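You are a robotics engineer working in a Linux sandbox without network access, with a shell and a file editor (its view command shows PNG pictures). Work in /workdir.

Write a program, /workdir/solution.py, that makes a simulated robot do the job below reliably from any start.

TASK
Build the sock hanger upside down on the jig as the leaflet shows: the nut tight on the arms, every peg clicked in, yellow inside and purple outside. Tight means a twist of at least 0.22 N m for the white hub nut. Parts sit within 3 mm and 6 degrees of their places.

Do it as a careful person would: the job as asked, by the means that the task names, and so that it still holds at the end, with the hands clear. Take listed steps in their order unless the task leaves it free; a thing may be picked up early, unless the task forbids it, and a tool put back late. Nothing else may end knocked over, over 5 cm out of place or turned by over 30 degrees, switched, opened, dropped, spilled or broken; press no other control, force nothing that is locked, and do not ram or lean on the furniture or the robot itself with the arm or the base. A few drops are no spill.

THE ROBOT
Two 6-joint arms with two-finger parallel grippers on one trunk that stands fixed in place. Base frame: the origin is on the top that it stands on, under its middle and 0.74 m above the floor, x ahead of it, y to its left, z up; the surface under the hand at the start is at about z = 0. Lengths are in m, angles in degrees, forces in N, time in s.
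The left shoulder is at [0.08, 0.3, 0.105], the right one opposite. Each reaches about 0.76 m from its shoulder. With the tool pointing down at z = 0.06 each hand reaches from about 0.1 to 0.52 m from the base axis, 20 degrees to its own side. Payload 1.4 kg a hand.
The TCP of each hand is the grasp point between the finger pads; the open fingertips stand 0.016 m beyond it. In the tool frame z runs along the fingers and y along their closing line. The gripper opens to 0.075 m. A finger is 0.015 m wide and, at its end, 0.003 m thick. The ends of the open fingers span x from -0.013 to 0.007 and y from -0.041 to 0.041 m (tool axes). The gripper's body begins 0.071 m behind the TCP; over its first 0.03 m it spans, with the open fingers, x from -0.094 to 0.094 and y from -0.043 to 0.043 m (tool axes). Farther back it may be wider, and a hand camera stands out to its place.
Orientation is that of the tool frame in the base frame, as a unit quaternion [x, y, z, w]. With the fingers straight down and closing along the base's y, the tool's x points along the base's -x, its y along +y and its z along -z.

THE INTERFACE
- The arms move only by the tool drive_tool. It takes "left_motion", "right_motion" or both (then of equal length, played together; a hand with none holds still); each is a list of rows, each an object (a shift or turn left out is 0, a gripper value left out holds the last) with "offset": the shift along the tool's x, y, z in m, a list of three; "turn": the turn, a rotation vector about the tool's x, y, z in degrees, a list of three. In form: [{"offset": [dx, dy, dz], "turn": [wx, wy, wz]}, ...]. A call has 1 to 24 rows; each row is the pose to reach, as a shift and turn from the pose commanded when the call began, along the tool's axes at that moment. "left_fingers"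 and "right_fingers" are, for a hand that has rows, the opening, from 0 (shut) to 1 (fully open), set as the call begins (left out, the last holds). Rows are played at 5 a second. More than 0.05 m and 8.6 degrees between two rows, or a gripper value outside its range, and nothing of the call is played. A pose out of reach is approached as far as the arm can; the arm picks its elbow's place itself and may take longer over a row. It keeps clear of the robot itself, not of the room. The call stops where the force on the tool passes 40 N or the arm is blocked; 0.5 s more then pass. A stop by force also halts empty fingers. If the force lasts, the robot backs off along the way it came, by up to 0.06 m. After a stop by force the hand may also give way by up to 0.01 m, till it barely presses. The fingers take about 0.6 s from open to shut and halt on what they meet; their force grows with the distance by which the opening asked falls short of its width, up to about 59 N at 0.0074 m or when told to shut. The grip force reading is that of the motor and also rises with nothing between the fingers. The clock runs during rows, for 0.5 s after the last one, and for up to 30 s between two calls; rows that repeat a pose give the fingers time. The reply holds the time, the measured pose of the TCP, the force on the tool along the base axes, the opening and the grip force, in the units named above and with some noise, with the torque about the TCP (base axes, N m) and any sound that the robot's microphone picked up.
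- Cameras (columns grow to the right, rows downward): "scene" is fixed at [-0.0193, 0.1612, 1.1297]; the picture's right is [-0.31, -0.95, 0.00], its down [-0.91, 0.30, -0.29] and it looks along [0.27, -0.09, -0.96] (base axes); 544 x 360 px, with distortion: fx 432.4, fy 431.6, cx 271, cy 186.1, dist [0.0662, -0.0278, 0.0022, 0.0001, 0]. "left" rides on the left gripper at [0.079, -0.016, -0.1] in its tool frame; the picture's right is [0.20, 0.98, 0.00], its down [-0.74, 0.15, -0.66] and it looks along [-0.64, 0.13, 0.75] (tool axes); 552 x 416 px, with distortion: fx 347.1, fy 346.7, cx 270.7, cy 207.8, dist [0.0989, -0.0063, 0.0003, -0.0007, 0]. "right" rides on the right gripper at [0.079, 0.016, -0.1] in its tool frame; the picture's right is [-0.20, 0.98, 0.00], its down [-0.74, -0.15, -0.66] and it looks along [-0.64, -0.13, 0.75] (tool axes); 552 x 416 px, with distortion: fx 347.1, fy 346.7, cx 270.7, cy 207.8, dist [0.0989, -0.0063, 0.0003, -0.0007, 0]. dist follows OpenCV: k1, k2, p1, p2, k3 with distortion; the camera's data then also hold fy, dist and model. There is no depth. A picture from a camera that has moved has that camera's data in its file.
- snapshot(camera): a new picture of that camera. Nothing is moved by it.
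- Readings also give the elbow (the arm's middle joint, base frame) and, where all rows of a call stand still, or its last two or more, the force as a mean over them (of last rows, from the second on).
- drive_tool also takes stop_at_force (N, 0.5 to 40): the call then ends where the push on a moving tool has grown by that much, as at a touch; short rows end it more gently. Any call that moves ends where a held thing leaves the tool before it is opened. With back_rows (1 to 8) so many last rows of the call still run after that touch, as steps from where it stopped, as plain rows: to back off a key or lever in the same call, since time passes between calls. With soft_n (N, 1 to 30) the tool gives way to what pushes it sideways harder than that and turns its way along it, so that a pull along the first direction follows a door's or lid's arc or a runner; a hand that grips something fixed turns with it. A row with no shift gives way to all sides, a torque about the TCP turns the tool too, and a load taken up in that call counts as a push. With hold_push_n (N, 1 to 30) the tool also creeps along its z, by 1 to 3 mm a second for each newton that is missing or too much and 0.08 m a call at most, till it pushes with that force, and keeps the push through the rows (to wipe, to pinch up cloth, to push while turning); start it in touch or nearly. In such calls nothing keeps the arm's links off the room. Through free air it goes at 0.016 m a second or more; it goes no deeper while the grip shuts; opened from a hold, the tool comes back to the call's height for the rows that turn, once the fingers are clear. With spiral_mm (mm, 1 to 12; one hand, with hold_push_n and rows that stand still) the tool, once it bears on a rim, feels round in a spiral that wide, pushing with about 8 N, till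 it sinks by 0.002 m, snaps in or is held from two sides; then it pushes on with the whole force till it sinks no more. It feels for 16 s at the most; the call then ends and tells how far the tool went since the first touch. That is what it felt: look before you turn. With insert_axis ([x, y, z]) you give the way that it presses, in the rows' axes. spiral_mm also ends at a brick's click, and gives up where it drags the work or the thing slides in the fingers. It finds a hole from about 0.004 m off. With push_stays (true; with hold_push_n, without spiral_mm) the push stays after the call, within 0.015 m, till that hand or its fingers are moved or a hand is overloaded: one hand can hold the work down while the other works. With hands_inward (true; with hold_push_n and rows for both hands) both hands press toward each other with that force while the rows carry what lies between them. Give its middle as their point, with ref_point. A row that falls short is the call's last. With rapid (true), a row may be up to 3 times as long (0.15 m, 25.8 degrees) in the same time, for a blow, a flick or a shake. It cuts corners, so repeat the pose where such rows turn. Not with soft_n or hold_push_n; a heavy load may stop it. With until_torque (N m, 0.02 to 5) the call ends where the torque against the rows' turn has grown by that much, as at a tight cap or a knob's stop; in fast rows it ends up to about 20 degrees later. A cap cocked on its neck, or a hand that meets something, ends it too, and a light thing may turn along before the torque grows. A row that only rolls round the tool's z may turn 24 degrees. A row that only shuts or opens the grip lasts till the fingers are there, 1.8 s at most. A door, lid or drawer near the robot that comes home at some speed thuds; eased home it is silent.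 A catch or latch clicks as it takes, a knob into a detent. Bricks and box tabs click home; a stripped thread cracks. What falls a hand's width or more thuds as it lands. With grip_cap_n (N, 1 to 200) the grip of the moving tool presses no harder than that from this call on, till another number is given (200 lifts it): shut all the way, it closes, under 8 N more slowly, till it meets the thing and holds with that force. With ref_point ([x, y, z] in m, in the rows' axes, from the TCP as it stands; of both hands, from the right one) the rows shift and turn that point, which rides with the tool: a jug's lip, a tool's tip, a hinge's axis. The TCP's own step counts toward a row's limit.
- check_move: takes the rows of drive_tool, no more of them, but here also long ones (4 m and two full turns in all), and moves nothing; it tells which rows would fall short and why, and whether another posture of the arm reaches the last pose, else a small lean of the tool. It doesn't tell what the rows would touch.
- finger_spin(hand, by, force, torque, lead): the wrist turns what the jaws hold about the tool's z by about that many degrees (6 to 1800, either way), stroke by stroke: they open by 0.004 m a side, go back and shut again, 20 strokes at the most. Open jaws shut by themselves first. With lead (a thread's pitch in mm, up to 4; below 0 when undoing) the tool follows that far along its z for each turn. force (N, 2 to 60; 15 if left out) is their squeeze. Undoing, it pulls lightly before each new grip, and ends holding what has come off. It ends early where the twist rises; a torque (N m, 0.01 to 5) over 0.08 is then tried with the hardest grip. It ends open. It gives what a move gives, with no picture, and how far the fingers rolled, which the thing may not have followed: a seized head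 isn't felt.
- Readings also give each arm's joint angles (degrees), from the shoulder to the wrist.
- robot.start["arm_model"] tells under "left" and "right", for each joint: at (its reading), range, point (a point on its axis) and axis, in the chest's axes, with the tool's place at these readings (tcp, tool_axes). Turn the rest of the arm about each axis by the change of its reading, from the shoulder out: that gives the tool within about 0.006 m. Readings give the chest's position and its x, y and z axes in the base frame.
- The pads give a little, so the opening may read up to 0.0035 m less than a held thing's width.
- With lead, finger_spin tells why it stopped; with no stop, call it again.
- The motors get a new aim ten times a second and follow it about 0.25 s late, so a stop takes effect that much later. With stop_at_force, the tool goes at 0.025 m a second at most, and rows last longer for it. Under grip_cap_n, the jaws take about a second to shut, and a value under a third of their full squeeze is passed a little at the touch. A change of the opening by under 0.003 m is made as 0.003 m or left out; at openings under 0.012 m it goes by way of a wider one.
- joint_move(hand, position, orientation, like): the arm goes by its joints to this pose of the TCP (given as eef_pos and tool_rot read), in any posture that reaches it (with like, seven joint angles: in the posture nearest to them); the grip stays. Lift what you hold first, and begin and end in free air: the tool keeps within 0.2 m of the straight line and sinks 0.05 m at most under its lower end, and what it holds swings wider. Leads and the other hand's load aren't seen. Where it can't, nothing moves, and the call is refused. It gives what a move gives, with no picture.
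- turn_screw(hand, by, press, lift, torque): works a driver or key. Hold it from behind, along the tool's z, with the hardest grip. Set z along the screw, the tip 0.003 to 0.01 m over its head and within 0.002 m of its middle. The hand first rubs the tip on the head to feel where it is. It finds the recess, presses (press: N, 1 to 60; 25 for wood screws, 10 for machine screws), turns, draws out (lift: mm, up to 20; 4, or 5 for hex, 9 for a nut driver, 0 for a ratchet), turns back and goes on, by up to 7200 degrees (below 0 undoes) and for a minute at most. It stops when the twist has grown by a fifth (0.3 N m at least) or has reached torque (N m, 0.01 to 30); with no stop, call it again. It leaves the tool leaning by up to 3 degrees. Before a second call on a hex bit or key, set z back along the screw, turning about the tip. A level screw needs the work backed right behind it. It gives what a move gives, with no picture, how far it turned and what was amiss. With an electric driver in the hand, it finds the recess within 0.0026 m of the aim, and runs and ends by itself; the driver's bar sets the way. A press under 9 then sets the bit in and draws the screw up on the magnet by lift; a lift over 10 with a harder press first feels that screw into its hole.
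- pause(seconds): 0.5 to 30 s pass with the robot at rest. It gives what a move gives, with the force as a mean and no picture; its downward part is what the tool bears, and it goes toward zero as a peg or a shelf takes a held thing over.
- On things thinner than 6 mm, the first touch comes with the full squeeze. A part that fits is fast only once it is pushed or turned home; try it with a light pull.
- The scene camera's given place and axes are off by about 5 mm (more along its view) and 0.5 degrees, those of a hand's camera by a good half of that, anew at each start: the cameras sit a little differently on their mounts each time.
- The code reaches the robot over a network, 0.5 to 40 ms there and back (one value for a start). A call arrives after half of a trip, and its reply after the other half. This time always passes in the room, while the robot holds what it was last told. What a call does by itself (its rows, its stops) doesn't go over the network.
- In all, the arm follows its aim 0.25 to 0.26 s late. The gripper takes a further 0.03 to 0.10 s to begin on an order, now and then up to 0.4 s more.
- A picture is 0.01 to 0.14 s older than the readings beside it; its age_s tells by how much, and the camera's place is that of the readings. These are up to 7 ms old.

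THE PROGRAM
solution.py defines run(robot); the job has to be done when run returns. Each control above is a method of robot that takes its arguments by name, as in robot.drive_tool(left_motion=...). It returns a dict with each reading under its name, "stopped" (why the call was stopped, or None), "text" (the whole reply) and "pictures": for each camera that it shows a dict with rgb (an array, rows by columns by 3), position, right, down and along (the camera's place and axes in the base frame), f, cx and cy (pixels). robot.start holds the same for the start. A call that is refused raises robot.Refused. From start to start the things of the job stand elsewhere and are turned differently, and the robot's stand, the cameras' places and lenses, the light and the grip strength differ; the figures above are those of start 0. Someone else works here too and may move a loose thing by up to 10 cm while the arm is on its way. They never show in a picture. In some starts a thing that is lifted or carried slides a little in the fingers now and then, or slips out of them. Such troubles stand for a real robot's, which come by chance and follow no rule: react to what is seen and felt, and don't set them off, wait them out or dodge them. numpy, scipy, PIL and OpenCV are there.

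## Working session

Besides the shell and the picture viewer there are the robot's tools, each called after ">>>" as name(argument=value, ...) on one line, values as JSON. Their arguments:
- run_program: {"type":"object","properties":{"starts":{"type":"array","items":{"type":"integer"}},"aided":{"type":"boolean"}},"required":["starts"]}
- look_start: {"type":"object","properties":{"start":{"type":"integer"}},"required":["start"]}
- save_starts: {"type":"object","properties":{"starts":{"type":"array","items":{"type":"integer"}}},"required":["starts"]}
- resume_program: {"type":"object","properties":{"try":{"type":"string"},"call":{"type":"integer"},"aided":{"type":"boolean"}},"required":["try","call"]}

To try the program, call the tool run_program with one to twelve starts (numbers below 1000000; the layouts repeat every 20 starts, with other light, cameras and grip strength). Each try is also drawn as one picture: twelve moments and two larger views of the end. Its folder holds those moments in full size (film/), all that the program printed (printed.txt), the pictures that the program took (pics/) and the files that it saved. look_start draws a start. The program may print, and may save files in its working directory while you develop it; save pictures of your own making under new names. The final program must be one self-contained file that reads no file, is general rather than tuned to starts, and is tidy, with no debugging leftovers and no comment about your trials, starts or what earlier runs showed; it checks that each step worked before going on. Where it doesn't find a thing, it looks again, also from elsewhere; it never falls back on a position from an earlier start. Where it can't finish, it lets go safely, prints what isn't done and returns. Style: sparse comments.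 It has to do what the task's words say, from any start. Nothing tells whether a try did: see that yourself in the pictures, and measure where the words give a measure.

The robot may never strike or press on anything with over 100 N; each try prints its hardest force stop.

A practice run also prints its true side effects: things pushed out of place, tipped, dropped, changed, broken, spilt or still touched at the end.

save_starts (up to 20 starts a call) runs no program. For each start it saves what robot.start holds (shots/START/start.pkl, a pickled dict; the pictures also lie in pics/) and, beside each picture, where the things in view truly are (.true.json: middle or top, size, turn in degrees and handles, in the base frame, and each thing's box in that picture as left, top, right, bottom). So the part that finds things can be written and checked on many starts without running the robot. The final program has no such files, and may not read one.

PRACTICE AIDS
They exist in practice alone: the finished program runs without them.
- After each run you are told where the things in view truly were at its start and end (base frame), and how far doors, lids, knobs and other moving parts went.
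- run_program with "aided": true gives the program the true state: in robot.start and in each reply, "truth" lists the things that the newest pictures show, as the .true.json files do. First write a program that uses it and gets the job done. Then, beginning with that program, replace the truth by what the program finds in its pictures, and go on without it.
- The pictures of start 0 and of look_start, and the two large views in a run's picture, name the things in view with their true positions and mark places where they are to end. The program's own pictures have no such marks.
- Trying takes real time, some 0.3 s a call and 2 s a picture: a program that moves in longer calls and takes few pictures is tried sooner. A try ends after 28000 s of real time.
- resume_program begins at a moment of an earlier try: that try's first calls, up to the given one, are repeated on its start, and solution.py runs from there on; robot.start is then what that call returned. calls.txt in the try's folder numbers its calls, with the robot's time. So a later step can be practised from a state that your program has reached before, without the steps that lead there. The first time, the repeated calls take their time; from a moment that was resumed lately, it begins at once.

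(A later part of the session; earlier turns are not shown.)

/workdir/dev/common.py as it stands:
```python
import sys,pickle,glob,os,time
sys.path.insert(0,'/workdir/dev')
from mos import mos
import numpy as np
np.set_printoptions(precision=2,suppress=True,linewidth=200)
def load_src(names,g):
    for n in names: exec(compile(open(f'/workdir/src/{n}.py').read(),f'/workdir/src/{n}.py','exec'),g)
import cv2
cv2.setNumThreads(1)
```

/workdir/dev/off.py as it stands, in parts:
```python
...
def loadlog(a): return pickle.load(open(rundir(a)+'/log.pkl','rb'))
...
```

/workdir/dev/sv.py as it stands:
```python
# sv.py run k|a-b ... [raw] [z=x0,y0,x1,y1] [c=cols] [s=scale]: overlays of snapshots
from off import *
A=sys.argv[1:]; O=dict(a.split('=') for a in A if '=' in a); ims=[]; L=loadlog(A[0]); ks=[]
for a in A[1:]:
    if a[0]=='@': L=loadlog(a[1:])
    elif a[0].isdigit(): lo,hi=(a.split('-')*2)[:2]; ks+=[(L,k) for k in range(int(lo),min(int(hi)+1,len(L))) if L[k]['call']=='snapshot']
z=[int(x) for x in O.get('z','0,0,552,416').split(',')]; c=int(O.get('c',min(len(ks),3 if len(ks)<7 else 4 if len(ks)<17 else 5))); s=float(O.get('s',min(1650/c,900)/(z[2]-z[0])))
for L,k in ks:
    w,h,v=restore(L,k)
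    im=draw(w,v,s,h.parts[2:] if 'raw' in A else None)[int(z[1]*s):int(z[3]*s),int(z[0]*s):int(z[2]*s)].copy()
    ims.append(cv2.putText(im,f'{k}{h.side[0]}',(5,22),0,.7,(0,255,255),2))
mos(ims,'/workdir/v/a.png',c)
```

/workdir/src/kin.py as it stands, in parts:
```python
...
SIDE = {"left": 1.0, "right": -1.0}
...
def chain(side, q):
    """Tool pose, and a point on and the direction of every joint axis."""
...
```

```bash
cd /workdir; cat src/plan.py; cat src/look.py
```

```text
# ---------------------------------------------------------------- planning

Grasp = namedtuple("Grasp", "tool width cost entry opening", defaults=(None, None))
Move = namedtuple("Move", "hand grasp seat cost stops")
Drag = namedtuple("Drag", "hand start end cost")

PAD, TIP = np.array([-0.003, 0.0, 0.006]), np.array([0.0, 0.0, 0.016])
GAPE, LET_GO, HOVER, NEARLY_SHUT, HOOK = 0.014, 0.01, 0.012, 0.004, 0.015
REGRASP_COST, CLICK_FORCE, BATCH = 3.0, 25, 100


class Seat(namedtuple("Seat", "holder local depth final steady", defaults=(False, True))):
    """A place for a part, in the axes of the thing that takes it, and how deep it goes in."""

    @property
    def pose(self):
        return self.holder.pose @ self.local

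    @property
    def clicks(self):
        return self.final and self.holder.kind is ARM


def pinches(point, closing, inward, leans, width, cost=0.0, floor=-100.0):
    """Grasps at a point (mm), leaning about the closing line, with the fingers above a floor."""
    for lean, flip in itertools.product(leans, (1, -1)):
        z = about(closing, lean) @ inward
        T = frame(z, flip * np.cross(closing, z), np.divide(point, 1000)) @ pose(None, -PAD)
        lowest = apply(T, FINGER_RINGS[:2].reshape(-1, 3) / 1000)[:, 2].min()
        yield Grasp(shifted(T, UP * max(floor / 1000 - lowest, 0)), width / 1000, cost)


def lying_pinches(rest, point, closing, leans, width, floor):
    """Grasps from above on a part that lies on its side."""
    point = 1000 * apply(rest, np.divide(point, 1000))
    for grasp in pinches(point, closing, -UP, leans, width, 1.0, floor):
        yield grasp._replace(tool=inv(rest) @ grasp.tool)


def hub_grasps():
    for yaw in range(0, 180, 15):
        yield from pinches((0, 0, 28), direction(yaw), -UP, range(-70, 71, 10), 15.5, floor=15)
    for yaw in range(30, 360, 60):
        out = direction(yaw)
        yield from pinches(35 * out + 5.5 * UP, UP, -out, range(-45, 46, 15), 11.1, 0.3)
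    for x in (-13, 0, 13):
        yield from pinches((x, 0, -13), direction(90), UP, range(-45, 46, 15), 12, 0.6)
    yield from pinches((14, 0, -42), direction(90), UP, range(-105, 106, 15), 5.5, 1.2)


def arm_grasps():
    leans = range(-50, 51, 10)
    for x in (40, 56, 76, 100):
        for grasp in pinches((x, 0, 0), direction(90), -UP, leans, 14, ((x - 48) / 40) ** 2, 2.5):
            yield grasp._replace(cost=grasp.cost + 0.6 * (grasp.tool[0, 0] > 0))
    for x in (0, 106):
        yield from pinches((x, 0, 0), direction(90), -UP, leans, 14, 2.0, 2.5)
    for x, roll in itertools.product((5, 56, 100), (90, 180, 270)):
        z, width = (10, 10) if x < 22 and roll != 180 else (7.5, 14.5)
        yield from lying_pinches(ARM.resting(roll, 0), (x, 0, z), direction(90), leans, width, 6)


def nut_grasps():
    for yaw in range(0, 180, 15):
        yield from pinches((0, 0, 0), direction(yaw), -UP, range(-70, 71, 10), 34.4, floor=6.5)
        yield from pinches((0, 0, 0), direction(yaw + 7), -UP, range(-25, 26, 10), 34.4, 1.5, 12)
        yield from pinches((0, 0, 2), direction(yaw), UP, range(-90, 91, 15), 52.2, 1.0)


def end_on(tool):
    """Whether the camera looks along a peg that is held so, and can't see its tip."""
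    return tool[2, 0] > 0.2


def peg_grasps():
    grasps = [*pinches((0, 0, 36), direction(90), -UP, range(-60, 61, 10), 11.8, 0.2),
              *pinches((0, 0, 34), direction(0), -UP, range(-60, 61, 10), 15.5)]
    leans = (-44, -40, -34, -28, -15, 0, 15, 28, 34, 40, 44)
    for tilt, roll, width in ((90, 0, 15.5), (94, 90, 11.8), (90, 180, 15.5), (94, 270, 11.8)):
        grasps += lying_pinches(PEG.resting(tilt, roll), (0, 0, 33), direction(0), leans, width, 2)
    return [grasp._replace(cost=grasp.cost + 1.5 * end_on(grasp.tool)) for grasp in grasps]


@functools.lru_cache(maxsize=None)
def grasps_of(kind):
    def fits(grasp):
        jaws = hand_shape("left", math.ceil(grasp.width * 500 + 1) * 2)
        return jaws.clearance(apply(inv(grasp.tool), kind.shape.probes), 0.01) > 0

    make = {HUB: hub_grasps, ARM: arm_grasps, NUT: nut_grasps, PEG: peg_grasps}[kind]
    return [grasp._replace(entry=grasp.tool, opening=grasp.width + GAPE)
            for grasp in make() if fits(grasp)]


def awkwardness(hand, poses, depths, tools):
    """Cost of every grasp at every pose, infinite where the arm can't come, lift and leave."""
    if len(poses) > BATCH:
        return np.vstack([awkwardness(hand, poses[k:k + BATCH], depths[k:k + BATCH], tools)
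                          for k in range(0, len(poses), BATCH)])
    tools = np.asarray(poses)[:, None] @ np.asarray(tools)
    costs = np.full(tools.shape[:2], np.inf, np.float32)
    low = np.array([(0.099, 0, -0.084, 1), (-0.099, 0.047, -0.059, 1), (-0.099, -0.047, -0.059, 1)])
    likely = (tools[..., 2, 2] < -0.3) & ((tools[..., 2, :] @ low.T).min(-1) > 0.002)
    tools, lifted, backed = tools[likely], tools[likely], tools[likely]
    lifted[:, 2, 3] += np.asarray(depths)[np.nonzero(likely)[0]] + HOVER
    backed[:, :3, 3] -= STANDOFF * tools[:, :3, 2]
    q, room = hand.solve(np.array([tools, lifted, backed]))
    room, lean = room.min(0), np.degrees(np.arccos(-tools[:, 2, 2].clip(-1, 1)))
    strain = (lean / 35) ** 2 + ((q[0, :, 4] - 90) / 45) ** 2 + (q[0, :, 5] / 200) ** 2
    costs[likely] = np.where(room > 4, strain + 6 / room.clip(1), np.inf)
    return costs


def drawn(tools, shift, turn):
    """Tool poses after a shift of the fingertips and a turn about them."""
    tools = pose(None, shift) @ tools @ pose(None, TIP)
    tools[..., :3, :3] = turn @ tools[..., :3, :3]
    return tools @ pose(None, -TIP)


class Planner:
    """Chooses hand, grasp and seat for a part, by way of rests on the table where needed."""

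    def __init__(self, hands, part, shunned=()):
        self.part, self.world, self.shunned = part, hands[0].world, shunned
        self.held = part.parent in hands
        self.hands = [part.parent, part.parent.other] if self.held else hands
        self.grasps = grasps_of(part.kind)
        if self.held:
            tool, width = inv(part.local), part.parent.posture.opening
            self.grasps = [Grasp(tool, width, 0.0, tool, width), *self.grasps]
        self.rooms = [Room(hand, [part]) for hand in self.hands]
        self.origin = Seat(part, np.eye(4), self.world.sunk(part), False)

    def workable(self, room, seat, grasp):
        tool, opening = seat.pose @ grasp.tool, grasp.width + LET_GO
        if seat is self.origin:
            tool, opening = seat.pose @ grasp.entry, grasp.opening
        lifted = shifted(tool, UP * (seat.depth + HOVER))
        poses = [tool, lifted, *(shifted(tool, -d * tool[:3, 2]) for d in (STANDOFF / 2, STANDOFF))]
        margin = -0.001 if self.held and grasp is self.grasps[0] else 0.0015
        if seat.clicks and not room.can_press(tool, seat.pose[:3, 3], CLICK_FORCE):
            return False
        return all(room.pose_clearance(T, opening, False) > margin for T in poses)

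    def skewed(self, count=8000):
        """Grasps that come at the part askew, so that it turns into line as the fingers shut."""
        T, rng, shape = self.part.pose, self.world.rng, self.part.kind.shape
        plain = [grasp for grasp in self.grasps if (T @ grasp.tool)[2, 2] < -0.4]
        plain = [plain[k] for k in rng.integers(len(plain), size=count)]
        skews = rng.uniform(-1, 1, (count, 7)) * rng.uniform(0.1, 1, (count, 1)) ** 0.5
        grasps = []
        for grasp, (yaw, sway, lean, x, y, z, gape) in zip(plain, skews):
            tool = grasp.tool @ spun(np.eye(4), (0, 1, 0), 6 * lean, PAD)
            entry, pivot = T @ tool, apply(T @ tool, (0, 0, 0.01))
            entry = spun(entry, np.cross(entry[:3, 1], UP), 25 * sway, pivot)
            entry = spun(entry, UP, 50 * yaw, pivot)
            out = pose(None, (0.004 * x, 0, -0.005 * abs(z)))
            cost = grasp.cost / 2 + 2 + 2 * (yaw ** 2 + 2 * sway ** 2 + z ** 2)
            grasps.append(Grasp(tool @ out, grasp.width, cost,
                                inv(T) @ entry @ out @ flat(0, 0.008 * y, 0, 0),
                                min(grasp.opening + 0.03 * abs(yaw) + 0.006 * gape, WIDE_OPEN)))
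        found = []
        for hand, room in zip(self.hands, self.rooms):
            costs = awkwardness(hand, [T], [self.origin.depth], [g.entry for g in grasps])[0]
            costs += [grasp.cost for grasp in grasps]
            costs[~room.sift(T @ [g.entry for g in grasps], GAPE)] = np.inf
            usable = (grasps[k] for k in np.argsort(costs)[:min(np.isfinite(costs).sum(), 1500)]
                      if hand.shape(grasps[k].opening - 0.002).clearance(
                          apply(inv(grasps[k].entry), shape.probes), 0.01) > 0.002
                      and self.workable(room, self.origin, grasps[k]))
            found += itertools.islice(usable, 25)
        return found

    def plan(self, seats):
        """The next move on the cheapest way to one of the final seats, or None."""
        seats = [self.origin, *seats]
        final = np.array([seat.final for seat in seats])
        poses, depths = [seat.pose for seat in seats], [seat.depth for seat in seats]
        tools, _, _, entries, _ = zip(*self.grasps)
        costs = np.array([np.vstack([awkwardness(hand, poses[:1], depths, entries),
                                     awkwardness(hand, poses[1:], depths[1:], tools)])
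                          for hand in self.hands])
        costs[:, final] *= 1.5
        costs[:, [seat.clicks for seat in seats]] += [15 * end_on(tool) for tool in tools]
        effort = np.array([[grasp.cost + 2 * sum(
            hand is other and gap(grasp.entry, bad.entry)[1] < 12 for other, bad in self.shunned)
            for grasp in self.grasps] for hand in self.hands], np.float32)[:, None]
        checked, anew = set(), effort.copy()
        if self.held:
            costs[:, 0], checked = np.inf, {(0, 0, 0)}
            costs[0, 0, 0], anew[..., 0] = 0, np.inf
        for _ in range(400):
            left = np.where(final, 0, np.inf).astype(np.float32)
            for _ in range(3):
                onward = (costs + left[:, None]).min(1, keepdims=True) + anew
                left = np.minimum(left, (costs + onward).min((0, 2)) + REGRASP_COST)
                left[0] = np.inf
            totals = costs[:, :1] + effort + costs + left[:, None]
            h, s, g = np.unravel_index(totals.argmin(), totals.shape)
            if np.isinf(totals[h, s, g]):
                return None
            move = self.hands[h], self.grasps[g], seats[s], totals[h, s, g]
            touches = [(h, 0, g), (h, s, g)]
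            while not final[s] and len(touches) < 10:
                totals, here = costs[:, s:s + 1] + anew + costs + left[:, None], s
                h, s, g = np.unravel_index(totals.argmin(), totals.shape)
                touches += [(h, here, g), (h, s, g)]
            if all(self._holds(touch, seats, costs, checked) for touch in touches):
                return Move(*move, [seats[s] for _, s, _ in touches[2::2]])
        return None

    def _holds(self, touch, seats, costs, checked):
        """Check a grasp for collisions; if it fails, weed out more of those at the same seat."""
        h, s, g = touch
        others = [k for k in np.argsort(costs[h, s]) if (h, s, k) not in checked]
        for k in [g, *others[:len(seats) // 100]]:
            if (h, s, k) not in checked and np.isfinite(costs[h, s, k]):
                checked.add((h, s, k))
                if not self.workable(self.rooms[h], seats[s], self.grasps[k]):
                    costs[h, s, k] = np.inf
            if np.isfinite(costs[touch]):
                return True
        return False

    def rests(self, attitudes=None):
        """Free places where the part can be put down to be taken anew."""
        world, kind, room = self.world, self.part.kind, self.rooms[0]
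        yaws = range(0, 360, 30)
        seats = [Seat(world.tray, flat(*np.divide(hole, 1000), yaw), STEM / 1000)
                 for hole in world.free_holes() if kind is PEG and not attitudes for yaw in yaws]
        radius = kind.shape.radius + 0.02
        column = Shape([lathe([(1000 * radius, 3), (1000 * radius, 100)], n=10)], step=2)
        feet = [hand.foot for hand in self.hands]
        tops = np.array([world.support(SPOTS + radius * direction(yaw)) for yaw in yaws])
        near = abs(np.linalg.norm(SPOTS[:, None] - feet, axis=2).min(1) - 0.36) < 0.19
        near &= apply(inv(world.wall()), SPOTS)[:, 0] < -0.18
        level = (SPOTS + np.outer(tops[0], UP))[near & (tops.std(0) < 1e-6) & world.on_table(SPOTS)]
        spots = []
        for spot in world.rng.permutation(level):
            if (all(np.linalg.norm(spot - other) > 0.07 for other in spots)
                    and room.clearance(column, pose(None, spot)) > 0):
                spots.append(spot)
        back = inv(world.jig.pose)
        return seats + [Seat(world.jig, back @ flat(*spot, yaw) @ rest, 0.0, steady=not attitudes)
                        for spot in spots for rest in attitudes or kind.steady
                        for yaw in (yaws[:1] if kind is NUT and rest[2, 2] > 0.9 else yaws)]

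    def rest_at(self, seats):
        move = self.plan([seat._replace(final=True) for seat in seats])
        return move and move._replace(seat=move.seat._replace(final=False))

    def unload(self, stops=()):
        """A move that puts the held part down, if need be in a way that it can't stay in."""
        T = self.part.pose
        lowest = apply(T, self.part.kind.shape.corners)[:, 2].min()
        T = shifted(T, -np.append(self.part.centre[:2], lowest))
        move = self.rest_at([*stops, *self.rests()])
        for rise in (0.0, 0.005, 0.012):
            move = move or self.rest_at(self.rests([shifted(T, rise * UP)]))
        return move

    def roll_over(self):
        """A move that stands an overturned part on an edge, from which it tips towards upright."""
        kind, (_, sideways, upright) = self.part.kind, self.part.pose[2, :3]
        if kind is ARM and upright < 3 * abs(sideways):
            tilts = (33, -33) if upright > -0.3 else (123, -123)
            attitudes = [ARM.resting(tilt, 0) for tilt in tilts]
        elif kind is NUT and upright < 0.3:
            roll = 90 - heading(self.part.pose[2, :3])
            attitudes = ([NUT.resting(50, roll)] if upright > -0.8 else
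                         [NUT.resting(115, roll) for roll in range(0, 360, 45)])
        else:
            return None
        move = self.rest_at(self.rests([shifted(T, 0.006 * UP) for T in attitudes]))
        if move is None:
            return self.rest_at(self.rests())
        return move._replace(seat=move.seat._replace(local=shifted(move.seat.local, -0.006 * UP)))

    def best(self, goals, stops=()):
        move = self.plan(goals)
        if move is None or move.cost > REGRASP_COST + 5:
            seats = [*goals, *stops, *self.rests()]
            move = self.plan(seats) or move
            if not self.held and (move is None or len(self.shunned) > 1):
< truncated lines 288-293 >
...t fingertips on the part, by lean, sway, roll and mm along it."""
        part, shape = self.part, self.part.kind.shape
        places, spots = np.linspace(-53, 53, 11) * (part.kind is ARM), []
        for x in places / 1000:
            plumb = part.top + x * part.pose[:3, 0] - np.outer(np.arange(0, 0.05, 0.001), UP)
            spots.append(plumb[shape.distance(apply(inv(part.pose), plumb)).clip(0.0005).argmin()])
        tools, tips = np.tile(np.eye(4), (len(draws), 1, 1)), hand.shape(0).corners
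        tools[:, :3, :3] = Rotation.from_euler("YXZ", draws[:, :3], degrees=True).as_matrix()
        tools = flat(0, 0, 0, heading(part.centre - hand.foot)) @ tools @ downward((0, 0, 0), 0)
        tips = apply_each(tools, tips[tips[:, 2] > 0])
        lowest = np.exp((tips[..., 2:].min(1, keepdims=True) - tips[..., 2:]) / 0.0005)
        tools[:, :3, 3] = np.array(spots)[abs(draws[:, 3:] - places).argmin(1)]
        tools[:, :3, 3] -= (tips * lowest).sum(1) / lowest.sum(1)
        # Leaning fingers hook over an arm's far edge, as it rolls when drawn by its middle.
        across = np.cross(UP, part.pose[:3, 0]) * (part.kind is ARM)
        tools[:, :3, 3] += np.outer(hook * tools[:, :3, 2] @ across, across)
        return tools

    def presses(self, hand, room, hook):
        """Random touches that have room; where they are rare, more are drawn near the best."""
        rng, found = self.world.rng, []
        draws = rng.uniform((-70, -45, -125, -58), (45, 45, 125, 58), (30000, 4))
        for _ in range(5):
            tools = self.touches(hand, draws, hook)
            kept = np.flatnonzero(hand.solve(tools)[1] > 4)[:3000]
            kept = kept[room.sift(tools[kept], 0)]
            gaps = np.array([room.pose_clearance(T, 0) for T in tools[kept]])
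            found += list(tools[kept[gaps > 0.003]])
            if len(found) > 500 or not len(kept):
                break
            draws = rng.normal(rng.choice(draws[kept[np.argsort(-gaps)[:12]]], 1000), (2, 5, 6, 7))
        return np.reshape(found, (-1, 4, 4))

    def drags(self, hand, room, hook):
        """Straight strokes along which a hand can draw the part; a flat hand may right itself."""
        part, presses = self.part, self.presses(hand, room, hook)
        across = direction(heading(part.centre - hand.foot) + 90)
        for yaw, righting in itertools.product(range(0, 360, 15), (False, True)):
            starts, stages = presses, [(0.02 * UP, np.eye(3))]
            for length in np.arange(0.015, 0.2, 0.015):
                shift, turn = length * direction(yaw), about(across, 180 * length * righting)
                stages += [(shift, turn), (shift + 0.02 * UP, turn)]
                for stage in stages[-2:]:
                    starts = starts[room.sift(drawn(starts, *stage), 0)]
                overhanging = (inv(part.pose) @ starts)[:, 0, 3] < NOTCH / 1000
                steepest = starts[np.argsort(starts[:, 2, 2] + 0.15 * overhanging)]
                usable = (T for T in (*steepest[:20], *steepest[20::len(starts) // 40 + 1]) if all(
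                    room.pose_clearance(drawn(T, *stage), 0) > 0.003 for stage in stages[::-1]))
                blocked = room.clearance(part.kind.shape, shifted(part.pose, shift + 0.004 * UP))
                if blocked < 0 or (start := next(usable, None)) is None:
                    break
                reach = np.linalg.norm(part.centre + shift - hand.foot)
                if self.world.on_table(part.centre + shift):
                    yield Drag(hand, start, drawn(start, shift, turn),
                               40 * abs(reach - 0.35) + 0.045 / length + righting)

    def drag(self, least_length, hook=HOOK):
        """A stroke that draws a part which can't be gripped to a handier place, or None."""
        options = []
        for hand, room in zip(self.hands, self.rooms):
            for drag in self.drags(hand, room, hook):
                shift = apply(drag.end, TIP) - apply(drag.start, TIP)
                seat = Seat(self.part, pose(None, shift @ self.part.pose[:3, :3]), 0.0)
                costs = awkwardness(hand, [seat.pose], [0], [g.tool for g in self.grasps])[0]
                grips = sum(np.isfinite(costs[k]) and self.workable(room, seat, self.grasps[k])
                            for k in np.argsort(costs)[:12])
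                if grips or np.linalg.norm(shift) > least_length:
                    options.append(drag._replace(cost=drag.cost - 3 * math.sqrt(grips)))
        if hook and not options:
            return self.drag(least_length, 0.0)
        return min(options, key=lambda drag: drag.cost, default=None)


def next_pair(hands, parts, places):
    """Match parts to places, and return the match for the place that is hardest to reach."""
    world, grasps = hands[0].world, grasps_of(parts[0].kind)
    tools = [grasp.tool for grasp in grasps]
    picks = np.array([awkwardness(hand, [part.pose for part in parts],
                                  [world.sunk(part) for part in parts], tools) for hand in hands])
    picks += [grasp.cost for grasp in grasps]
    puts = np.array([[awkwardness(hand, [seat.pose for seat in place],
                                  [seat.depth for seat in place], tools).min(0)
                      for place in places] for hand in hands])
    hardness = puts.min((0, 2)).clip(0, 20)
    apart = picks.min((0, 2)).clip(0, 20)[:, None] + hardness + REGRASP_COST
    costs = np.minimum((picks[:, :, None] + puts[:, None]).min((0, 3)), apart)
    costs += 0.01 * np.outer(picks.min((0, 2)).clip(0, 20), hardness)
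    p, s = max(zip(*linear_sum_assignment(costs)), key=lambda pair: hardness[pair[1]])
    return parts[p], places[s]


# ------------------------------------------------------------ looking about

# Azimuth towards the middle, radius, height, lean and roll of the tool.
SWEEP = [(0, 0.24, 0.2, 25, 0), (35, 0.24, 0.2, 25, 0), (65, 0.24, 0.2, 25, 0),
         (65, 0.2, 0.16, 5, 20), (65, 0.18, 0.16, 3, -85), (35, 0.24, 0.16, 5, -30),
         (10, 0.24, 0.16, 5, 60), (-20, 0.24, 0.16, 5, 0), (-35, 0.24, 0.2, 25, 0),
         (-70, 0.22, 0.18, 15, 0), (-65, 0.18, 0.16, 3, 85)]


class Lookout:
    """Moves the hand cameras to where things can be found and measured."""

    def __init__(self, world, hands):
        self.world, self.hands, self.gazes = world, hands, []

    def survey(self):
        world = self.world
        views = [View(hand.robot.start["pictures"][hand.side], hand) for hand in self.hands]
        for hand in self.hands:
            hand.slide(shifted(spun(hand.pose, (0, 1, 0), -12, hand.pose[:3, 3]), (-0.03, 0, 0.05)))
            hand.resync()
        for offset in (0, 12, -12):
            for hand, (azimuth, radius, z, lean, roll) in itertools.product(self.hands, SWEEP):
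                yaw = -(azimuth + offset) * SIDE[hand.side]
                T = downward(hand.foot + radius * direction(yaw) + z * UP, yaw, lean)
                with contextlib.suppress(Setback):
                    hand.travel(inverse(hand.side, T @ flat(0, 0, 0, roll * SIDE[hand.side]))[0],
                                NEARLY_SHUT)
                    views.append(hand.picture())
            agreed = world.survey(views)
            DEV.pop('fits', None)  # DEV
            found = world.jig.known and world.tray.known and world.leaflet.known
            if agreed and found:
                break
            views = views[:2]
        if not found:
            raise Setback("the jig, the tray or the leaflet was not found")

    def look(self, hand):
        view = hand.picture()
        self.world.update(view)
        note("look", view)  # DEV
        return view

    def viewpoints(self, hand, spot):
        """Tool poses that have the spot in view ahead of the fingertips, with their cost."""
        yaw = heading(spot - hand.foot)
        eye, ray = hand.camera.local[:3, 3], hand.camera.local[:3, :3] @ unit((0, -0.36, 1))
        turns = np.array([
            about(direction(yaw + 90), -lean) @ about(direction(yaw), sway)
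            @ downward(spot, yaw + roll)[:3, :3] for lean in range(-30, 76, 15)
            for sway in range(-40, 41, 20) for roll in (-100, -50, 0, 50, 100)])
        before = [gaze for aim, gaze in self.gazes[-6:] if np.linalg.norm(aim - spot) < 0.05]
        stale = sum(np.exp(-np.square(turns @ ray - gaze @ ray).sum(1) / 0.15)
                    + 0.6 * np.exp(-np.square(turns - gaze).sum((1, 2)) / 2) for gaze in before)
        lowest = 0.06 if self.world.hub.known and self.world.block.known else 0.125
        for distance in (0.2, 0.25, 0.31, 0.38, 0.46):
            tools = np.array([pose(R, spot - R @ (eye + distance * ray)) for R in turns])
            q, room = hand.solve(tools)
            costs = 10 * distance + stale + 2 * (turns @ ray)[:, 2]
            costs += span(q - hand.posture.joints)
            costs += 4 * np.linalg.norm(spot - hand.foot)
            for k in np.flatnonzero((room > 5) & (tools[:, 2, 3] > lowest)):
                yield costs[k], hand, tools[k]

    def look_at(self, spot, size, thing=None, hands=None):
        hands = hands or self.hands
        rooms = {hand: Room(hand) for hand in hands}
        others = [t for t in self.world.present() if t is not thing and t.parent not in hands]
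        marks = spot + np.vstack([ring(0, 0, 0, 0.01, 4), ring(0, 0, 0, size, 8)])
        options = sorted((option for hand in hands for option in self.viewpoints(hand, spot)),
                         key=lambda option: option[0])
        usable = []
        for cost, hand, T in options:
            if len(usable) > 2 and cost > min(option[0] for option in usable):
                break
            shown = hand.sees(T, marks) & ~screened((T @ hand.camera.local)[:3, 3], marks, others)
            if rooms[hand].pose_clearance(T) > 0.015:
                usable.append((cost + 6 * (1 - shown.mean()), hand, T))
        for _, hand, T in sorted(usable, key=lambda option: option[0])[:3]:
            self.gazes.append((spot, T[:3, :3]))
            with contextlib.suppress(Setback):
                hand.travel(T, None if hand.load else NEARLY_SHUT)
                return self.look(hand)
        return None

    def sight(self, thing, hands=None):
        """Measure a thing from close by."""
        for attempt in range(4):
            size = min(thing.kind.shape.radius, 0.035)
            view = self.look_at((thing.centre + thing.top) / 2, size, thing, hands)
            if not thing.known or view and thing.seen_in is view:
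                return thing.known
            if attempt or not view:
                hands = None
        return False

    def search(self, parts, looks):
        for _ in range(looks):
            if part := next((part for part in parts if not part.known), None):
                spot = self.world.likely_spot(part)
                part.sought += 1
                note("search", part, spot)  # DEV
                self.look_at(spot, part.kind.shape.radius + 0.015)

    def calibrate(self):
        """Show each hand a well-known thing from several sides."""
        def handiness(mark):
            company = sum(np.linalg.norm(mark.centre - other.centre) < 0.15 for other in marks)
            return 0.02 * min(company, 4) - abs(np.linalg.norm(mark.centre - hand.foot) - 0.36)

        world = self.world
        for hand in self.hands:
            mark = None
            for _ in range(5):
                marks = [thing for thing in (*world.arms, *world.pegs) if thing.seen_in]
                if mark not in marks:
                    mark = max([*marks, world.jig], key=handiness)
                self.look_at(mark.top, 0.02, mark, [hand])
```

```bash
cd /workdir; cat dev/off.py | head -80; cat dev/tr.sh; cat dev/hl.sh; ls runs | tail -8; W=170 bash dev/tr.sh 413 2050 2072
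```

```text
# offline helpers on the real sources
from common import *
import json
NOTES=[]
def note(*a): NOTES.append(a)
DEV={}
load_src([n for n in 'kin shape models vision world motion plan look task'.split() if os.path.exists(f'/workdir/src/{n}.py')],globals())
def draw(w,view,scale=1.0,things=None):
    im=cv2.resize(np.uint8(view.image.clip(0,255))[...,::-1],None,fx=scale,fy=scale,interpolation=cv2.INTER_CUBIC)
    for t in (things or w.present()+view.hand.parts[:2]):
        e=w.edges(view,t,t.pose)
        for u in view.project(apply(t.pose,e.points)): cv2.circle(im,tuple((((u+.5)*scale-.5)*16).astype(int).tolist()),13,(0,0,255),-1,cv2.LINE_AA,4)
    return im
def truths(L):
    tr={}
    for e in L:
        for t in (e.get('truth') or e['r'].get('truth') or []): tr[(t['name'],tuple(t['centre']))]=t
    return list(tr.values())
def load_views(path,tags=None):
    L=pickle.load(open(path,'rb')); b=Belief(); H={h:Linkage(b,h) for h in SIDE}; w=World(b); H['left'].other,H['right'].other=H['right'],H['left']; views=[]; NOTES.clear()
    for e in L:
        for h in H: H[h].read(e['r'])
        if e['kind']=='start': views+=[View(e['r']['pictures'][h],H[h]) for h in H]
        if e['kind']=='snap' and (not tags or e['tag'] in tags): views.append(View(e['pic'],H[e['h']]))
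    views.sort(key=lambda v:v.hand.side); return L,H,w,views
def table_frame(st):
    tr=json.load(open(f'/workdir/shots/{st%20}/pics/000_scene.true.json'))['things']
    p0=[t for t in tr if 'yellow' in t['name']][0]; c=p0['centre'][:2] if st%20!=5 else (.177,-.14)
    return flat(*c,0,p0['yaw']+90)@flat(0.048,-0.075,0,0)
def shownotes(views,start=0,skip=()):
    last=None
    for n in NOTES[start:]:
        if n[0] in('fit','found') and str(n[2])[-3:] not in skip:
            if n[1] is not last: print('\n',views.index(n[1]),end=': '); last=n[1]
            print(f"{str(n[2])[:3]} {n[3].score*100:.0f} r{n[5]:.0f} x{n[6]:.0f}" if n[0]=='fit' else 'NEW',end='|')
    print()
def rundir(a):
    a=str(a)
    return sorted(glob.glob(f'/workdir/runs/*{a.split(":")[0]}_start{a.split(":")[1]}' if ':' in a else f'/workdir/runs/*_start{a}'))[-1]
def loadlog(a): return pickle.load(open(rundir(a)+'/log.pkl','rb'))
class FakeRobot:
    Refused=KeyError
    def __init__(s,r): s.start=r
def unpack(p): return dict(p,rgb=cv2.imdecode(p['rgb'],1))
def restore(L,k):
    """world, hand and view as they were after snapshot k"""
    e=L[k]; side=e['kw']['camera']; r=next(x['r'] for x in L[k::-1] if 'r' in x and 'clock' in x['r'] and side+'_eef_pos' in x['r'])
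    w=World(Belief()); H=[Hand(FakeRobot(r),w,s) for s in SIDE]; H[0].other,H[1].other=H[1],H[0]; h=H[side=='right']; st=e.get('state')
    if st:
        w.belief.cov*=1e-4
        if 'hands' in st:
            for g,(er,pl,cl) in zip(H,st['hands']): g.errors=er.copy(); g.parent.local=pl; g.camera.local=cl; g.correct(np.zeros(24))
        h.parent.local=st['tool']@inv(h.local); h.camera.local=inv(st['tool'])@st['cam']
        for i,T in st['things'].items(): w.things[i].put(T,spread(.5,.5,.5,.5,.5,.5))
        if h.posture.opening>.005 and r[side+'_grip_force']>3: h.load=min((p for p in w.parts if p.known),key=lambda p:np.linalg.norm(p.centre-h.pose[:3,3])); h.load.hand_to(h)
    return w,h,View(unpack(e['r']['pictures'][side]),h)
def synth(st):
    """world of a layout from the truth and the offline survey"""
    D=pickle.load(open(f'/workdir/worlds/{st}.pkl','rb')); r=pickle.load(open(f'/workdir/shots/{st}/start.pkl','rb'))
    w=World(Belief()); H=[Hand(FakeRobot(r),w,s) for s in SIDE]; H[0].other,H[1].other=H[1],H[0]; B=table_frame(st)
    for k,T in D['things'].items(): w.things[k].put(T,spread(.5,.5,.5,.5,.5,.5))
    w.block.lay(B@flat(.17,.07,0,-90),1,1)
    tr=json.load(open(f'/workdir/shots/{st}/pics/000_scene.true.json'))['things']+D['truth']; A={}
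    for t in tr:
        if t['name']=='hanger arm': A.setdefault((t['yaw'],round(t['centre'][0]*4),round(t['centre'][1]*4)),t)
        if 'nut' in t['name']: w.nut.lay(flat(*t['centre'][:2],0,0),1,1)
    for t in A.values():
        m=[a for a in w.arms if not a.known]
        if m and all(np.linalg.norm(a.centre-t['centre'])>.03 and abs(wrap(heading(a.pose[:3,0])-t['yaw']))>1.5 for a in w.arms if a.known): m[0].lay(flat(*t['centre'][:2],0,t['yaw'])@ARM.rests[0],1,1)
    t=[t for t in tr if t['name']=='hanger hub'][0]
    if not w.hub.known or st==13:
        R=HUB.rests[0 if t['centre'][2]<.035 else 2]; w.hub.lay(flat(*t['centre'][:2],0,t['yaw'])@R,1,1)
    return w,H
def topmap(w,s=700,extra=()):
    im=np.full((int(1.0*s),int(1.3*s),3),255,np.uint8); px=lambda p:np.int32(np.stack([(.75-p[...,1])*s,(.92-p[...,0])*s],-1))
    for y in (-.3,.3):
        for r in (.042,.4,.5,.6,.7): cv2.circle(im,px(np.array([.06,y])).tolist(),int(r*s),(200,200,200),1)
    for sh,T in [(t.kind.shape,t.pose) for t in w.present()]+list(extra):
        for so in sh.solids: cv2.polylines(im,[cv2.convexHull(px(apply(T,so.reshape(-1,3))))],True,(0,0,0),1)
    return im
#!/bin/bash
# tr.sh start [from to] : trace; without range only the headlines
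d=$(ls -d /workdir/runs/*_start$1 | tail -1)
if [ -z "$2" ]; then grep -vE '^\[[0-9]+\]   ' $d/trace.txt | grep -vE '^ |^Trace|^$' | cut -c1-200
else awk -F'[][]' -v a=$2 -v b=$3 '$2>=a && $2<=b' $d/trace.txt | cut -c1-${W:-210}; fi | sed -E 's/np.float(64|32)//g; s/([0-9]\.[0-9]{4})[0-9]+/\1/g; s/ +/ /g'
#!/bin/bash
# hl.sh start from to : short headlines
/workdir/dev/tr.sh $1 | awk -F'[][]' -v a=$2 -v b=$3 '$2>=a && $2<=b' | sed -E 's/ at \[[^]]*\]//; s/ tilt [0-2] [0-2] True//; s/ cpu [0-9]+//; s/down \[0. 0. 0.\]/down/; s/ cost / c/; s/yellow peg/yel/; s/purple peg/pur/' | cut -c1-130
055_start316
056_start313
057_start400
057_start404
057_start407
057_start412
057_start413
057_start418
[2050] l 3072 tcp [296.06 70.32 211.11] lag [0.42 0.33 0.87] F [0.02, -0.11, -0.09] M [-0.03, 0.01, 0.0] w 0.026 0.1 
[2051] l 3076 tcp [488.22 43.74 152.31] lag [-0.12 -0.02 1.36] F [-8.0, 4.3, -4.4] M [-0.02, -0.04, 0.03] w 0.026 0 
[2053] look blo 97 s52 r6 x41|yel 47 s72 r7 x9|pur 37 s79 r5 x5|lea 72 s25 r16 x7|blo 98 s53 r8 x21|pur 38 s79 r5 x4 +0pegs
[2054] l 3080 tcp [491.97 41.98 140.41] lag [-0.48 -0.67 1.86] F [-3.1, 1.7, -1.7] M [0.01, 0.0, 0.02] w 0.026 0.1 settle [-0.35 -0.49 1.72]
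[2055] look blo 98 s48 r6 x0|yel 51 s79 r6 x4|pur 41 s78 r5 x16 +0pegs
[2056] l 3082 tcp [496.73 38.36 123.73] lag [ 0.93 0.32 -0.63] F [-2.0, 1.7, -1.0] M [-0.03, 0.0, -0.06] w 0.026 0.1 
[2057] l 3084 tcp [496.76 38.33 123.78] lag [0.65 0.21 1.28] F [-3.5, 2.1, -1.6] M [-0.01, -0.01, 0.0] w 0.026 0.1 settle [0.68 0.17 1.15]
[2058] l 3087 tcp [496.85 38.42 121.01] lag [0.55 0.11 4.28] F [0.94, -0.67, 0.4] M [0.02, 0.03, 0.01] w 0.0116 19.1 
[2059] l 3088 tcp [495.89 36.45 122.71] lag [-0.54 -1.21 4.52] F [2.6, -2.1, 1.4] M [0.0, 0.07, 0.05] w 0.0116 18.4 
[2060] l 3088 tcp [495.29 35.25 124.48] lag [-0.7 -1.82 0.4 ] F [-2.3, 2.3, -1.9] M [-0.09, -0.09, -0.01] w 0.0116 18.1 
[2061] l 3089 tcp [494.91 34.14 121.32] lag [-1.71 -2.88 4.3 ] F [2.0, -1.1, 1.5] M [-0.01, 0.01, 0.01] w 0.0116 18.7 
[2062] l 3090 tcp [493.66 32.98 125.88] lag [-0.86 -2.25 1.52] F [-2.5, 1.6, -2.6] M [-0.12, -0.07, -0.02] w 0.0116 18.5 
[2063] l 3091 tcp [493.95 33.07 123.01] lag [-1.38 -1.71 3.19] F [7.5, -4.6, 3.1] M [0.01, 0.03, 0.02] w 0.0116 18 
[2064] l 3092 tcp [493.86 33.18 121.91] lag [-1.28 -1.81 4.29] F [3.84, -2.42, 1.71] M [0.03, 0.03, 0.01] w 0.0256 0 
[2065] l 3094 tcp [485.43 37.65 149.69] lag [-1.35 -0.77 -0.36] F [-0.4, 1.2, -0.6] M [0.0, -0.05, 0.01] w 0.0256 0.1 
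[2066] l 3095 tcp [506.81 23.18 195.97] lag [-29.48 18.58 -23.85] F [-5.2, 3.5, -4.3] M [-0.47, -0.68, 0.01] w 0.0256 0 
[2068] l 3097 tcp [516.51 18.01 148.3 ] lag [-39.68 24.58 25.75] F [-16.33, 11.28, -14.46] M [-0.07, -0.06, -0.03] w 0.0198 0.1 stopped in row 1 (left hand): the fo
[2069] l 3098 tcp [511.6 21.25 148.96] lag [ 4.69 -3.1 -0.41] F [-2.51, 1.83, -0.98] M [-0.01, 0.02, -0.06] w 0.0112 14.4 {'stops so far': '1, the hardest at 40 N'
[2070] l 3101 tcp [448.39 13.27 223.27] lag [-42.17 28.58 -25.18] F [0.4, -0.1, -0.3] M [-0.05, -0.06, 0.04] w 0.0048 0.1 stopped in row 11 (left hand): the held thi
[2071] l 3102 tcp [423.78 74.43 160.08] lag [-0.98 1.54 -0.99] F [2.4, -2.8, 2.2] M [0.0, -0.01, 0.08] w 0.0048 0.1 {'stops so far': '1, the hardest at 40 N'}
```

```bash
cd /workdir; cat > dev/q1.py <<'E'
from off import *
L=loadlog('057:413')
print(L[2066].keys())
for k in range(2049,2073):
    e=L[k]; r=e.get('r',{})
    if 'left_joint angles' in r:
        kw=e['kw']
        print(k,e.get('name') or e.get('kind'),r['clock'],r['left_joint angles'],r['left_eef_pos'],[x for x in r if 'reach' in x], len(kw.get('left_motion',[])))
for k in (2066,2067,2068): print(k,L[k]['kw'], L[k]['r'].get('text'))
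E
cd dev; python q1.py | cut -c1-1500
```

```text
dict_keys(['call', 'kw', 'r', 'cmd', 'q'])
2050 None 3072.3 [39.0, -3.6, 0.0, 89.1, 72.6, 88.5, 91.4] [0.2882, 0.0527, 0.2258] [] 1
2051 None 3076.2 [32.7, 44.7, 0.0, 34.0, 73.6, 91.1, -2.9] [0.4891, 0.0305, 0.1664] [] 16
2052 None 3076.9 [32.8, 44.8, 0.0, 34.0, 73.7, 91.1, -2.9] [0.4885, 0.0302, 0.1656] [] 0
2054 None 3079.9 [32.8, 44.2, 0.0, 37.6, 70.4, 91.0, -3.1] [0.4925, 0.0277, 0.1554] [] 11
2056 None 3081.6 [32.9, 44.8, 0.0, 40.6, 67.1, 91.1, -2.4] [0.4973, 0.0238, 0.138] [] 5
2057 None 3084.3 [32.8, 44.3, 0.0, 41.5, 66.5, 91.1, -2.2] [0.4974, 0.0239, 0.1385] [] 11
2058 None 3086.6 [32.8, 44.5, 0.0, 41.9, 66.2, 91.1, -2.3] [0.4975, 0.024, 0.1355] [] 4
2059 None 3087.5 [33.1, 44.2, 0.0, 41.9, 66.1, 90.2, -4.5] [0.4961, 0.021, 0.1375] [] 2
2060 None 3088.5 [33.4, 44.7, 0.0, 40.8, 66.9, 90.6, -4.5] [0.4955, 0.0197, 0.1389] [] 2
2061 None 3089.4 [33.4, 44.7, 0.0, 41.3, 66.4, 90.5, -4.2] [0.495, 0.0185, 0.1357] [] 2
2062 None 3090.3 [33.6, 44.7, 0.0, 40.4, 67.1, 90.6, -4.3] [0.4937, 0.0173, 0.1404] [] 2
2063 None 3091.2 [33.6, 44.7, 0.0, 41.0, 66.7, 90.6, -4.3] [0.4941, 0.0175, 0.1375] [] 2
2064 None 3092.4 [33.6, 44.7, 0.0, 41.3, 66.5, 90.6, -4.4] [0.494, 0.0176, 0.1364] [] 2
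2065 None 3094.1 [33.7, 44.4, 0.0, 35.0, 72.7, 90.6, -4.2] [0.4854, 0.0222, 0.1643] [] 6
2066 None 3095.2 [33.7, 46.8, 0.0, 21.6, 73.4, 90.6, -4.2] [0.5058, 0.0092, 0.2159] [] 2
2067 None 3095.9 [33.7, 47.1, 0.0, 22.8, 71.2, 90.6, -4.2] [0.5122, 0.005, 0.211] [] 0
2068 None 3096.8 [33.7, 50.6, 0.0, 25.4, 70.3, 90.9, -4.2] [0.516, 0.0032, 0.1663] [] 1
2069 None 3098.3 [33.7, 50.1, 0.0, 25.8, 71.5, 90.9, -4.1] [0.5113, 0.0063, 0.1667] [] 1
2070 None 3100.9 [44.3, 39.9, 0.0, 27.0, 79.1, 100.7, -26.4] [0.4454, -0.0058, 0.2427] [] 21
2071 None 3102.4 [39.8, 9.5, 0.0, 89.0, 44.3, 94.3, -47.3] [0.4226, 0.0558, 0.1818] [] 5
2072 None 3103.2 [39.8, 9.6, 0.0, 88.4, 44.4, 94.3, -47.3] [0.4238, 0.0551, 0.1848] [] 0
2066 {'left_motion': [{'offset': [-0.0039904325053136125, 0.0015215650401545489, -0.02953376752220463], 'turn': [-0.17117895685117618, -0.3952292995667789, -0.0479668201976089]}, {'offset': [-0.0039904325053136125, 0.0015215650401545489, -0.02953376752220463], 'turn': [-0.17117895685117618, -0.3952292995667789, -0.0479668201976089]}]} clock: 3095.2
left_eef_pos: [0.5058, 0.0092, 0.2159]
left_tool_rot: [0.304, 0.895, -0.078, 0.318]
left_ft_force: [-5.2, 3.5, -4.3]
left_moment: [-0.47, -0.68, 0.01]
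left_gripper_width: 0.0256
left_grip_force: 0.0
left_joint angles: [33.7, 46.8, 0.0, 21.6, 73.4, 90.6, -4.2]
left_elbow: [0.2371, 0.182, 0.286]
right_eef_pos: [0.2221, -0.4931, 0.2047]
right_tool_rot: [0.413, 0.885, -0.093, 0.196]
right_ft_force: [0.2, -0.1, 0.0]
right_moment: [-0.01, -0.02, 0.0]
right_gripper_width: 0.0044
right_grip_force: 0.0
right_joint angles: [-49.9, -15.1, 0.0, 100.1, 69.9, 90.1, 0.0]
right_elbow: [0.029, -0.2629, 0.3601]
left joints allow a turn about the tool's z of: [110.0, -120.0]
chest position: [0.0, -0.0, 0.1051]
chest axes: [[1.0, 0.0, 0.0], [0.0, 1.0, 0.0], [0.0, 0.0, 1.0]]
2067 {'hand': 'left', 'position': [0.47631633541908946, 0.02777589105763953, 0.19205090739328173], 'orientation': [0.3140293392291971, 0.918520945160357, -0.05630904644406607, 0.23352545620030057], 'like': [33.7, 46.8, 0.0, 21.6, 73.4, 90.6, -4.2]} clock: 3095.9
left_eef_pos: [0.5122, 0.005, 0.211]
left_tool_rot: [0.304, 0.892, -0.08, 0.324]
left_ft_force: [-8.5, 6.5, -8.9]
left_moment: [-0.5, -0.79, -0.01]
left_gripper_width: 0.0256
left_grip_force: 0.1
left_joint angles: [33.7, 47.1, 0.0, 22.8, 71.2, 90.6, -4.2]
left_elbow: [0.238, 0.1817, 0.285]
right_eef_pos: [0.2221, -0.4931, 0.2047]
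right_tool_rot: [0.413, 0.885, -0.093, 0.196]
right_ft_force: [0.4, 0.8, 0.5]
right_moment: [0.01, 0.01, -0.01]
right_gripper_width: 0.0044
right_grip_force: 0.1
right_joint angles: [-49.9, -15.1, 0.0, 100.1, 69.9, 90.1, 0.0]
right_elbow: [0.029, -0.2629, 0.3601]
chest position: [0.0, -0.0, 0.1051]
chest axes: [[1.0, 0.0, 0.0], [0.0, 1.0, 0.0], [0.0, 0.0, 1.0]]
2068 {'left_fingers': 0.05333333333333334, 'left_motion': [{'offset': [0.0, 0.0, 0.0], 'turn': [0.0, 0.0, 0.0]}]} clock: 3096.8
left_eef_pos: [0.516, 0.0032, 0.1663]
left_tool_rot: [0.308, 0.906, -0.067, 0.283]
left_ft_force: [-8.3, 6.0, -5.7]
left_mean force: [-16.33, 11.28, -14.46]
left_moment: [-0.07, -0.06, -0.03]
left_gripper_width: 0.0198
left_grip_force: 0.1
left_joint angles: [33.7, 50.6, 0.0, 25.4, 70.3, 90.9, -4.2]
left_elbow: [0.2459, 0.1761, 0.273]
right_eef_pos: [0.222, -0.4931, 0.2047]
right_tool_rot: [0.413, 0.885, -0.093, 0.196]
right_ft_force: [0.2, -0.1, -0.6]
right_mean force: [0.02, 0.27, 0.56]
right_moment: [0.02, 0.02, -0.02]
right_gripper_width: 0.0044
right_grip_force: 0.0
right_joint angles: [-49.9, -15.1, 0.0, 100.1, 69.9, 90.1, 0.0]
right_elbow: [0.029, -0.2629, 0.3601]
left joints allow a turn about the tool's z of: [110.0, -120.0]
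chest position: [0.0, -0.0, 0.1051]
chest axes: [[1.0, 0.0, 0.0], [0.0, 1.0, 0.0], [0.0, 0.0, 1.0]]
stops so far: 1, the hardest at 40 N
stopped in row 1 (left hand): the force on the tool passed its limit at 40 N (the readings are from after the stop); the commanded pose is now the measured one
```

```bash
cd /workdir; cat > dev/q2.py <<'E'
from off import *
np.set_printoptions(precision=2,suppress=True,linewidth=200)
a=sys.argv[1]; L=loadlog(a)
for k in map(int,sys.argv[2:]):
    e=L[k]; r=e.get('r',{})
    for side in SIDE:
        if side+'_joint angles' not in r: continue
        if side+'_motion' not in e['kw'] and e['kw'].get('hand')!=side: continue
        q=np.delete(r[side+'_joint angles'],2); T,P,A=chain(side,q)
        F=np.array(r.get(side+'_mean force',r[side+'_ft_force'])); M=np.array(r[side+'_moment'])
        tau=(A*(M+np.cross(T[:3,3]-P,F))).sum(1)
        print(k,side,'q',q,'cmd',np.array(e['cmd']) if e.get('cmd') is not None else None,'tau',tau)
E
cd dev; python q2.py 057:413 2051 2065 2066 2067 2068 2069 2070 2071 2105 2106 2107 2354 2355 2356; python sv.py 057:413 2053-2055 c=2 >/dev/null; ls ../runs/057_start413 | head; ls /workdir/runs/057_start413/film | head -20
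```

```text
2051 left q [32.7 44.7 34.  73.6 91.1 -2.9] cmd [32.74 44.39 34.26 73.47 91.   -3.15] tau [ 0.28  1.54  2.42  2.39 -0.1   0.08]
2065 left q [33.7 44.4 35.  72.7 90.6 -4.2] cmd [33.83 45.08 33.82 73.71 90.51 -4.13] tau [-0.41  0.19  0.27  0.24  0.16 -0.03]
2066 left q [33.7 46.8 21.6 73.4 90.6 -4.2] cmd [33.75 48.76 19.63 83.82 90.62 -4.15] tau [-0.06  0.68  0.99  1.02  0.    0.05]
2067 left q [33.7 47.1 22.8 71.2 90.6 -4.2] cmd None tau [-0.42  2.56  2.76  2.39  0.12  0.  ]
2068 left q [33.7 50.6 25.4 70.3 90.9 -4.2] cmd [33.75 48.76 19.63 83.82 90.62 -4.15] tau [-0.26  6.28  6.66  5.76  0.01  0.06]
2069 left q [33.7 50.1 25.8 71.5 90.9 -4.1] cmd [33.68 50.57 25.38 70.29 90.91 -4.2 ] tau [-0.03  0.33  0.66  0.8  -0.02 -0.04]
2070 left q [ 44.3  39.9  27.   79.1 100.7 -26.4] cmd [ 52.96  28.99  54.88  82.61 113.81 -82.13] tau [-0.12  0.11 -0.01 -0.13  0.04  0.04]
2071 left q [ 39.8   9.5  89.   44.3  94.3 -47.3] cmd [ 39.67   9.12  89.58  44.07  94.01 -47.65] tau [ 0.35 -0.64 -1.49 -1.02 -0.07 -0.06]
2105 left q [34.2 47.3 23.3 71.1 89.3 -7.1] cmd None tau [-0.29  2.8   3.07  2.69  0.07  0.07]
2106 left q [34.4 50.1 25.9 69.7 89.5 -7.1] cmd [34.19 49.48 18.02 84.46 89.27 -7.14] tau [-0.13  5.11  4.97  3.92  0.02  0.06]
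2107 left q [34.3 49.2 26.2 71.9 89.1 -7. ] cmd [34.37 50.09 25.91 69.72 89.51 -7.1 ] tau [ 0.04 -0.3  -0.78 -1.02 -0.04 -0.  ]
2355 left q [18.2 54.5 31.7 67.8 94.9 65.5] cmd [18.34 54.08 26.22 77.8  94.88 65.49] tau [ 0.46  8.91 10.34  8.83  0.21 -1.5 ]
2356 left q [18.8 32.8 57.2 70.3 89.2 91.5] cmd [18.74 32.05 58.97 67.16 88.76 91.58] tau [-0.76 -1.19 -2.44 -2.03  0.1   0.37]
calls.txt
film
film.png
log.pkl
pics
printed.txt
solution.py
trace.txt
00_0s.png
01_68s.png
02_199s.png
03_393s.png
04_745s.png
05_1024s.png
06_1401s.png
07_1915s.png
08_2612s.png
09_3053s.png
10_3591s.png
11_4003s.png
```

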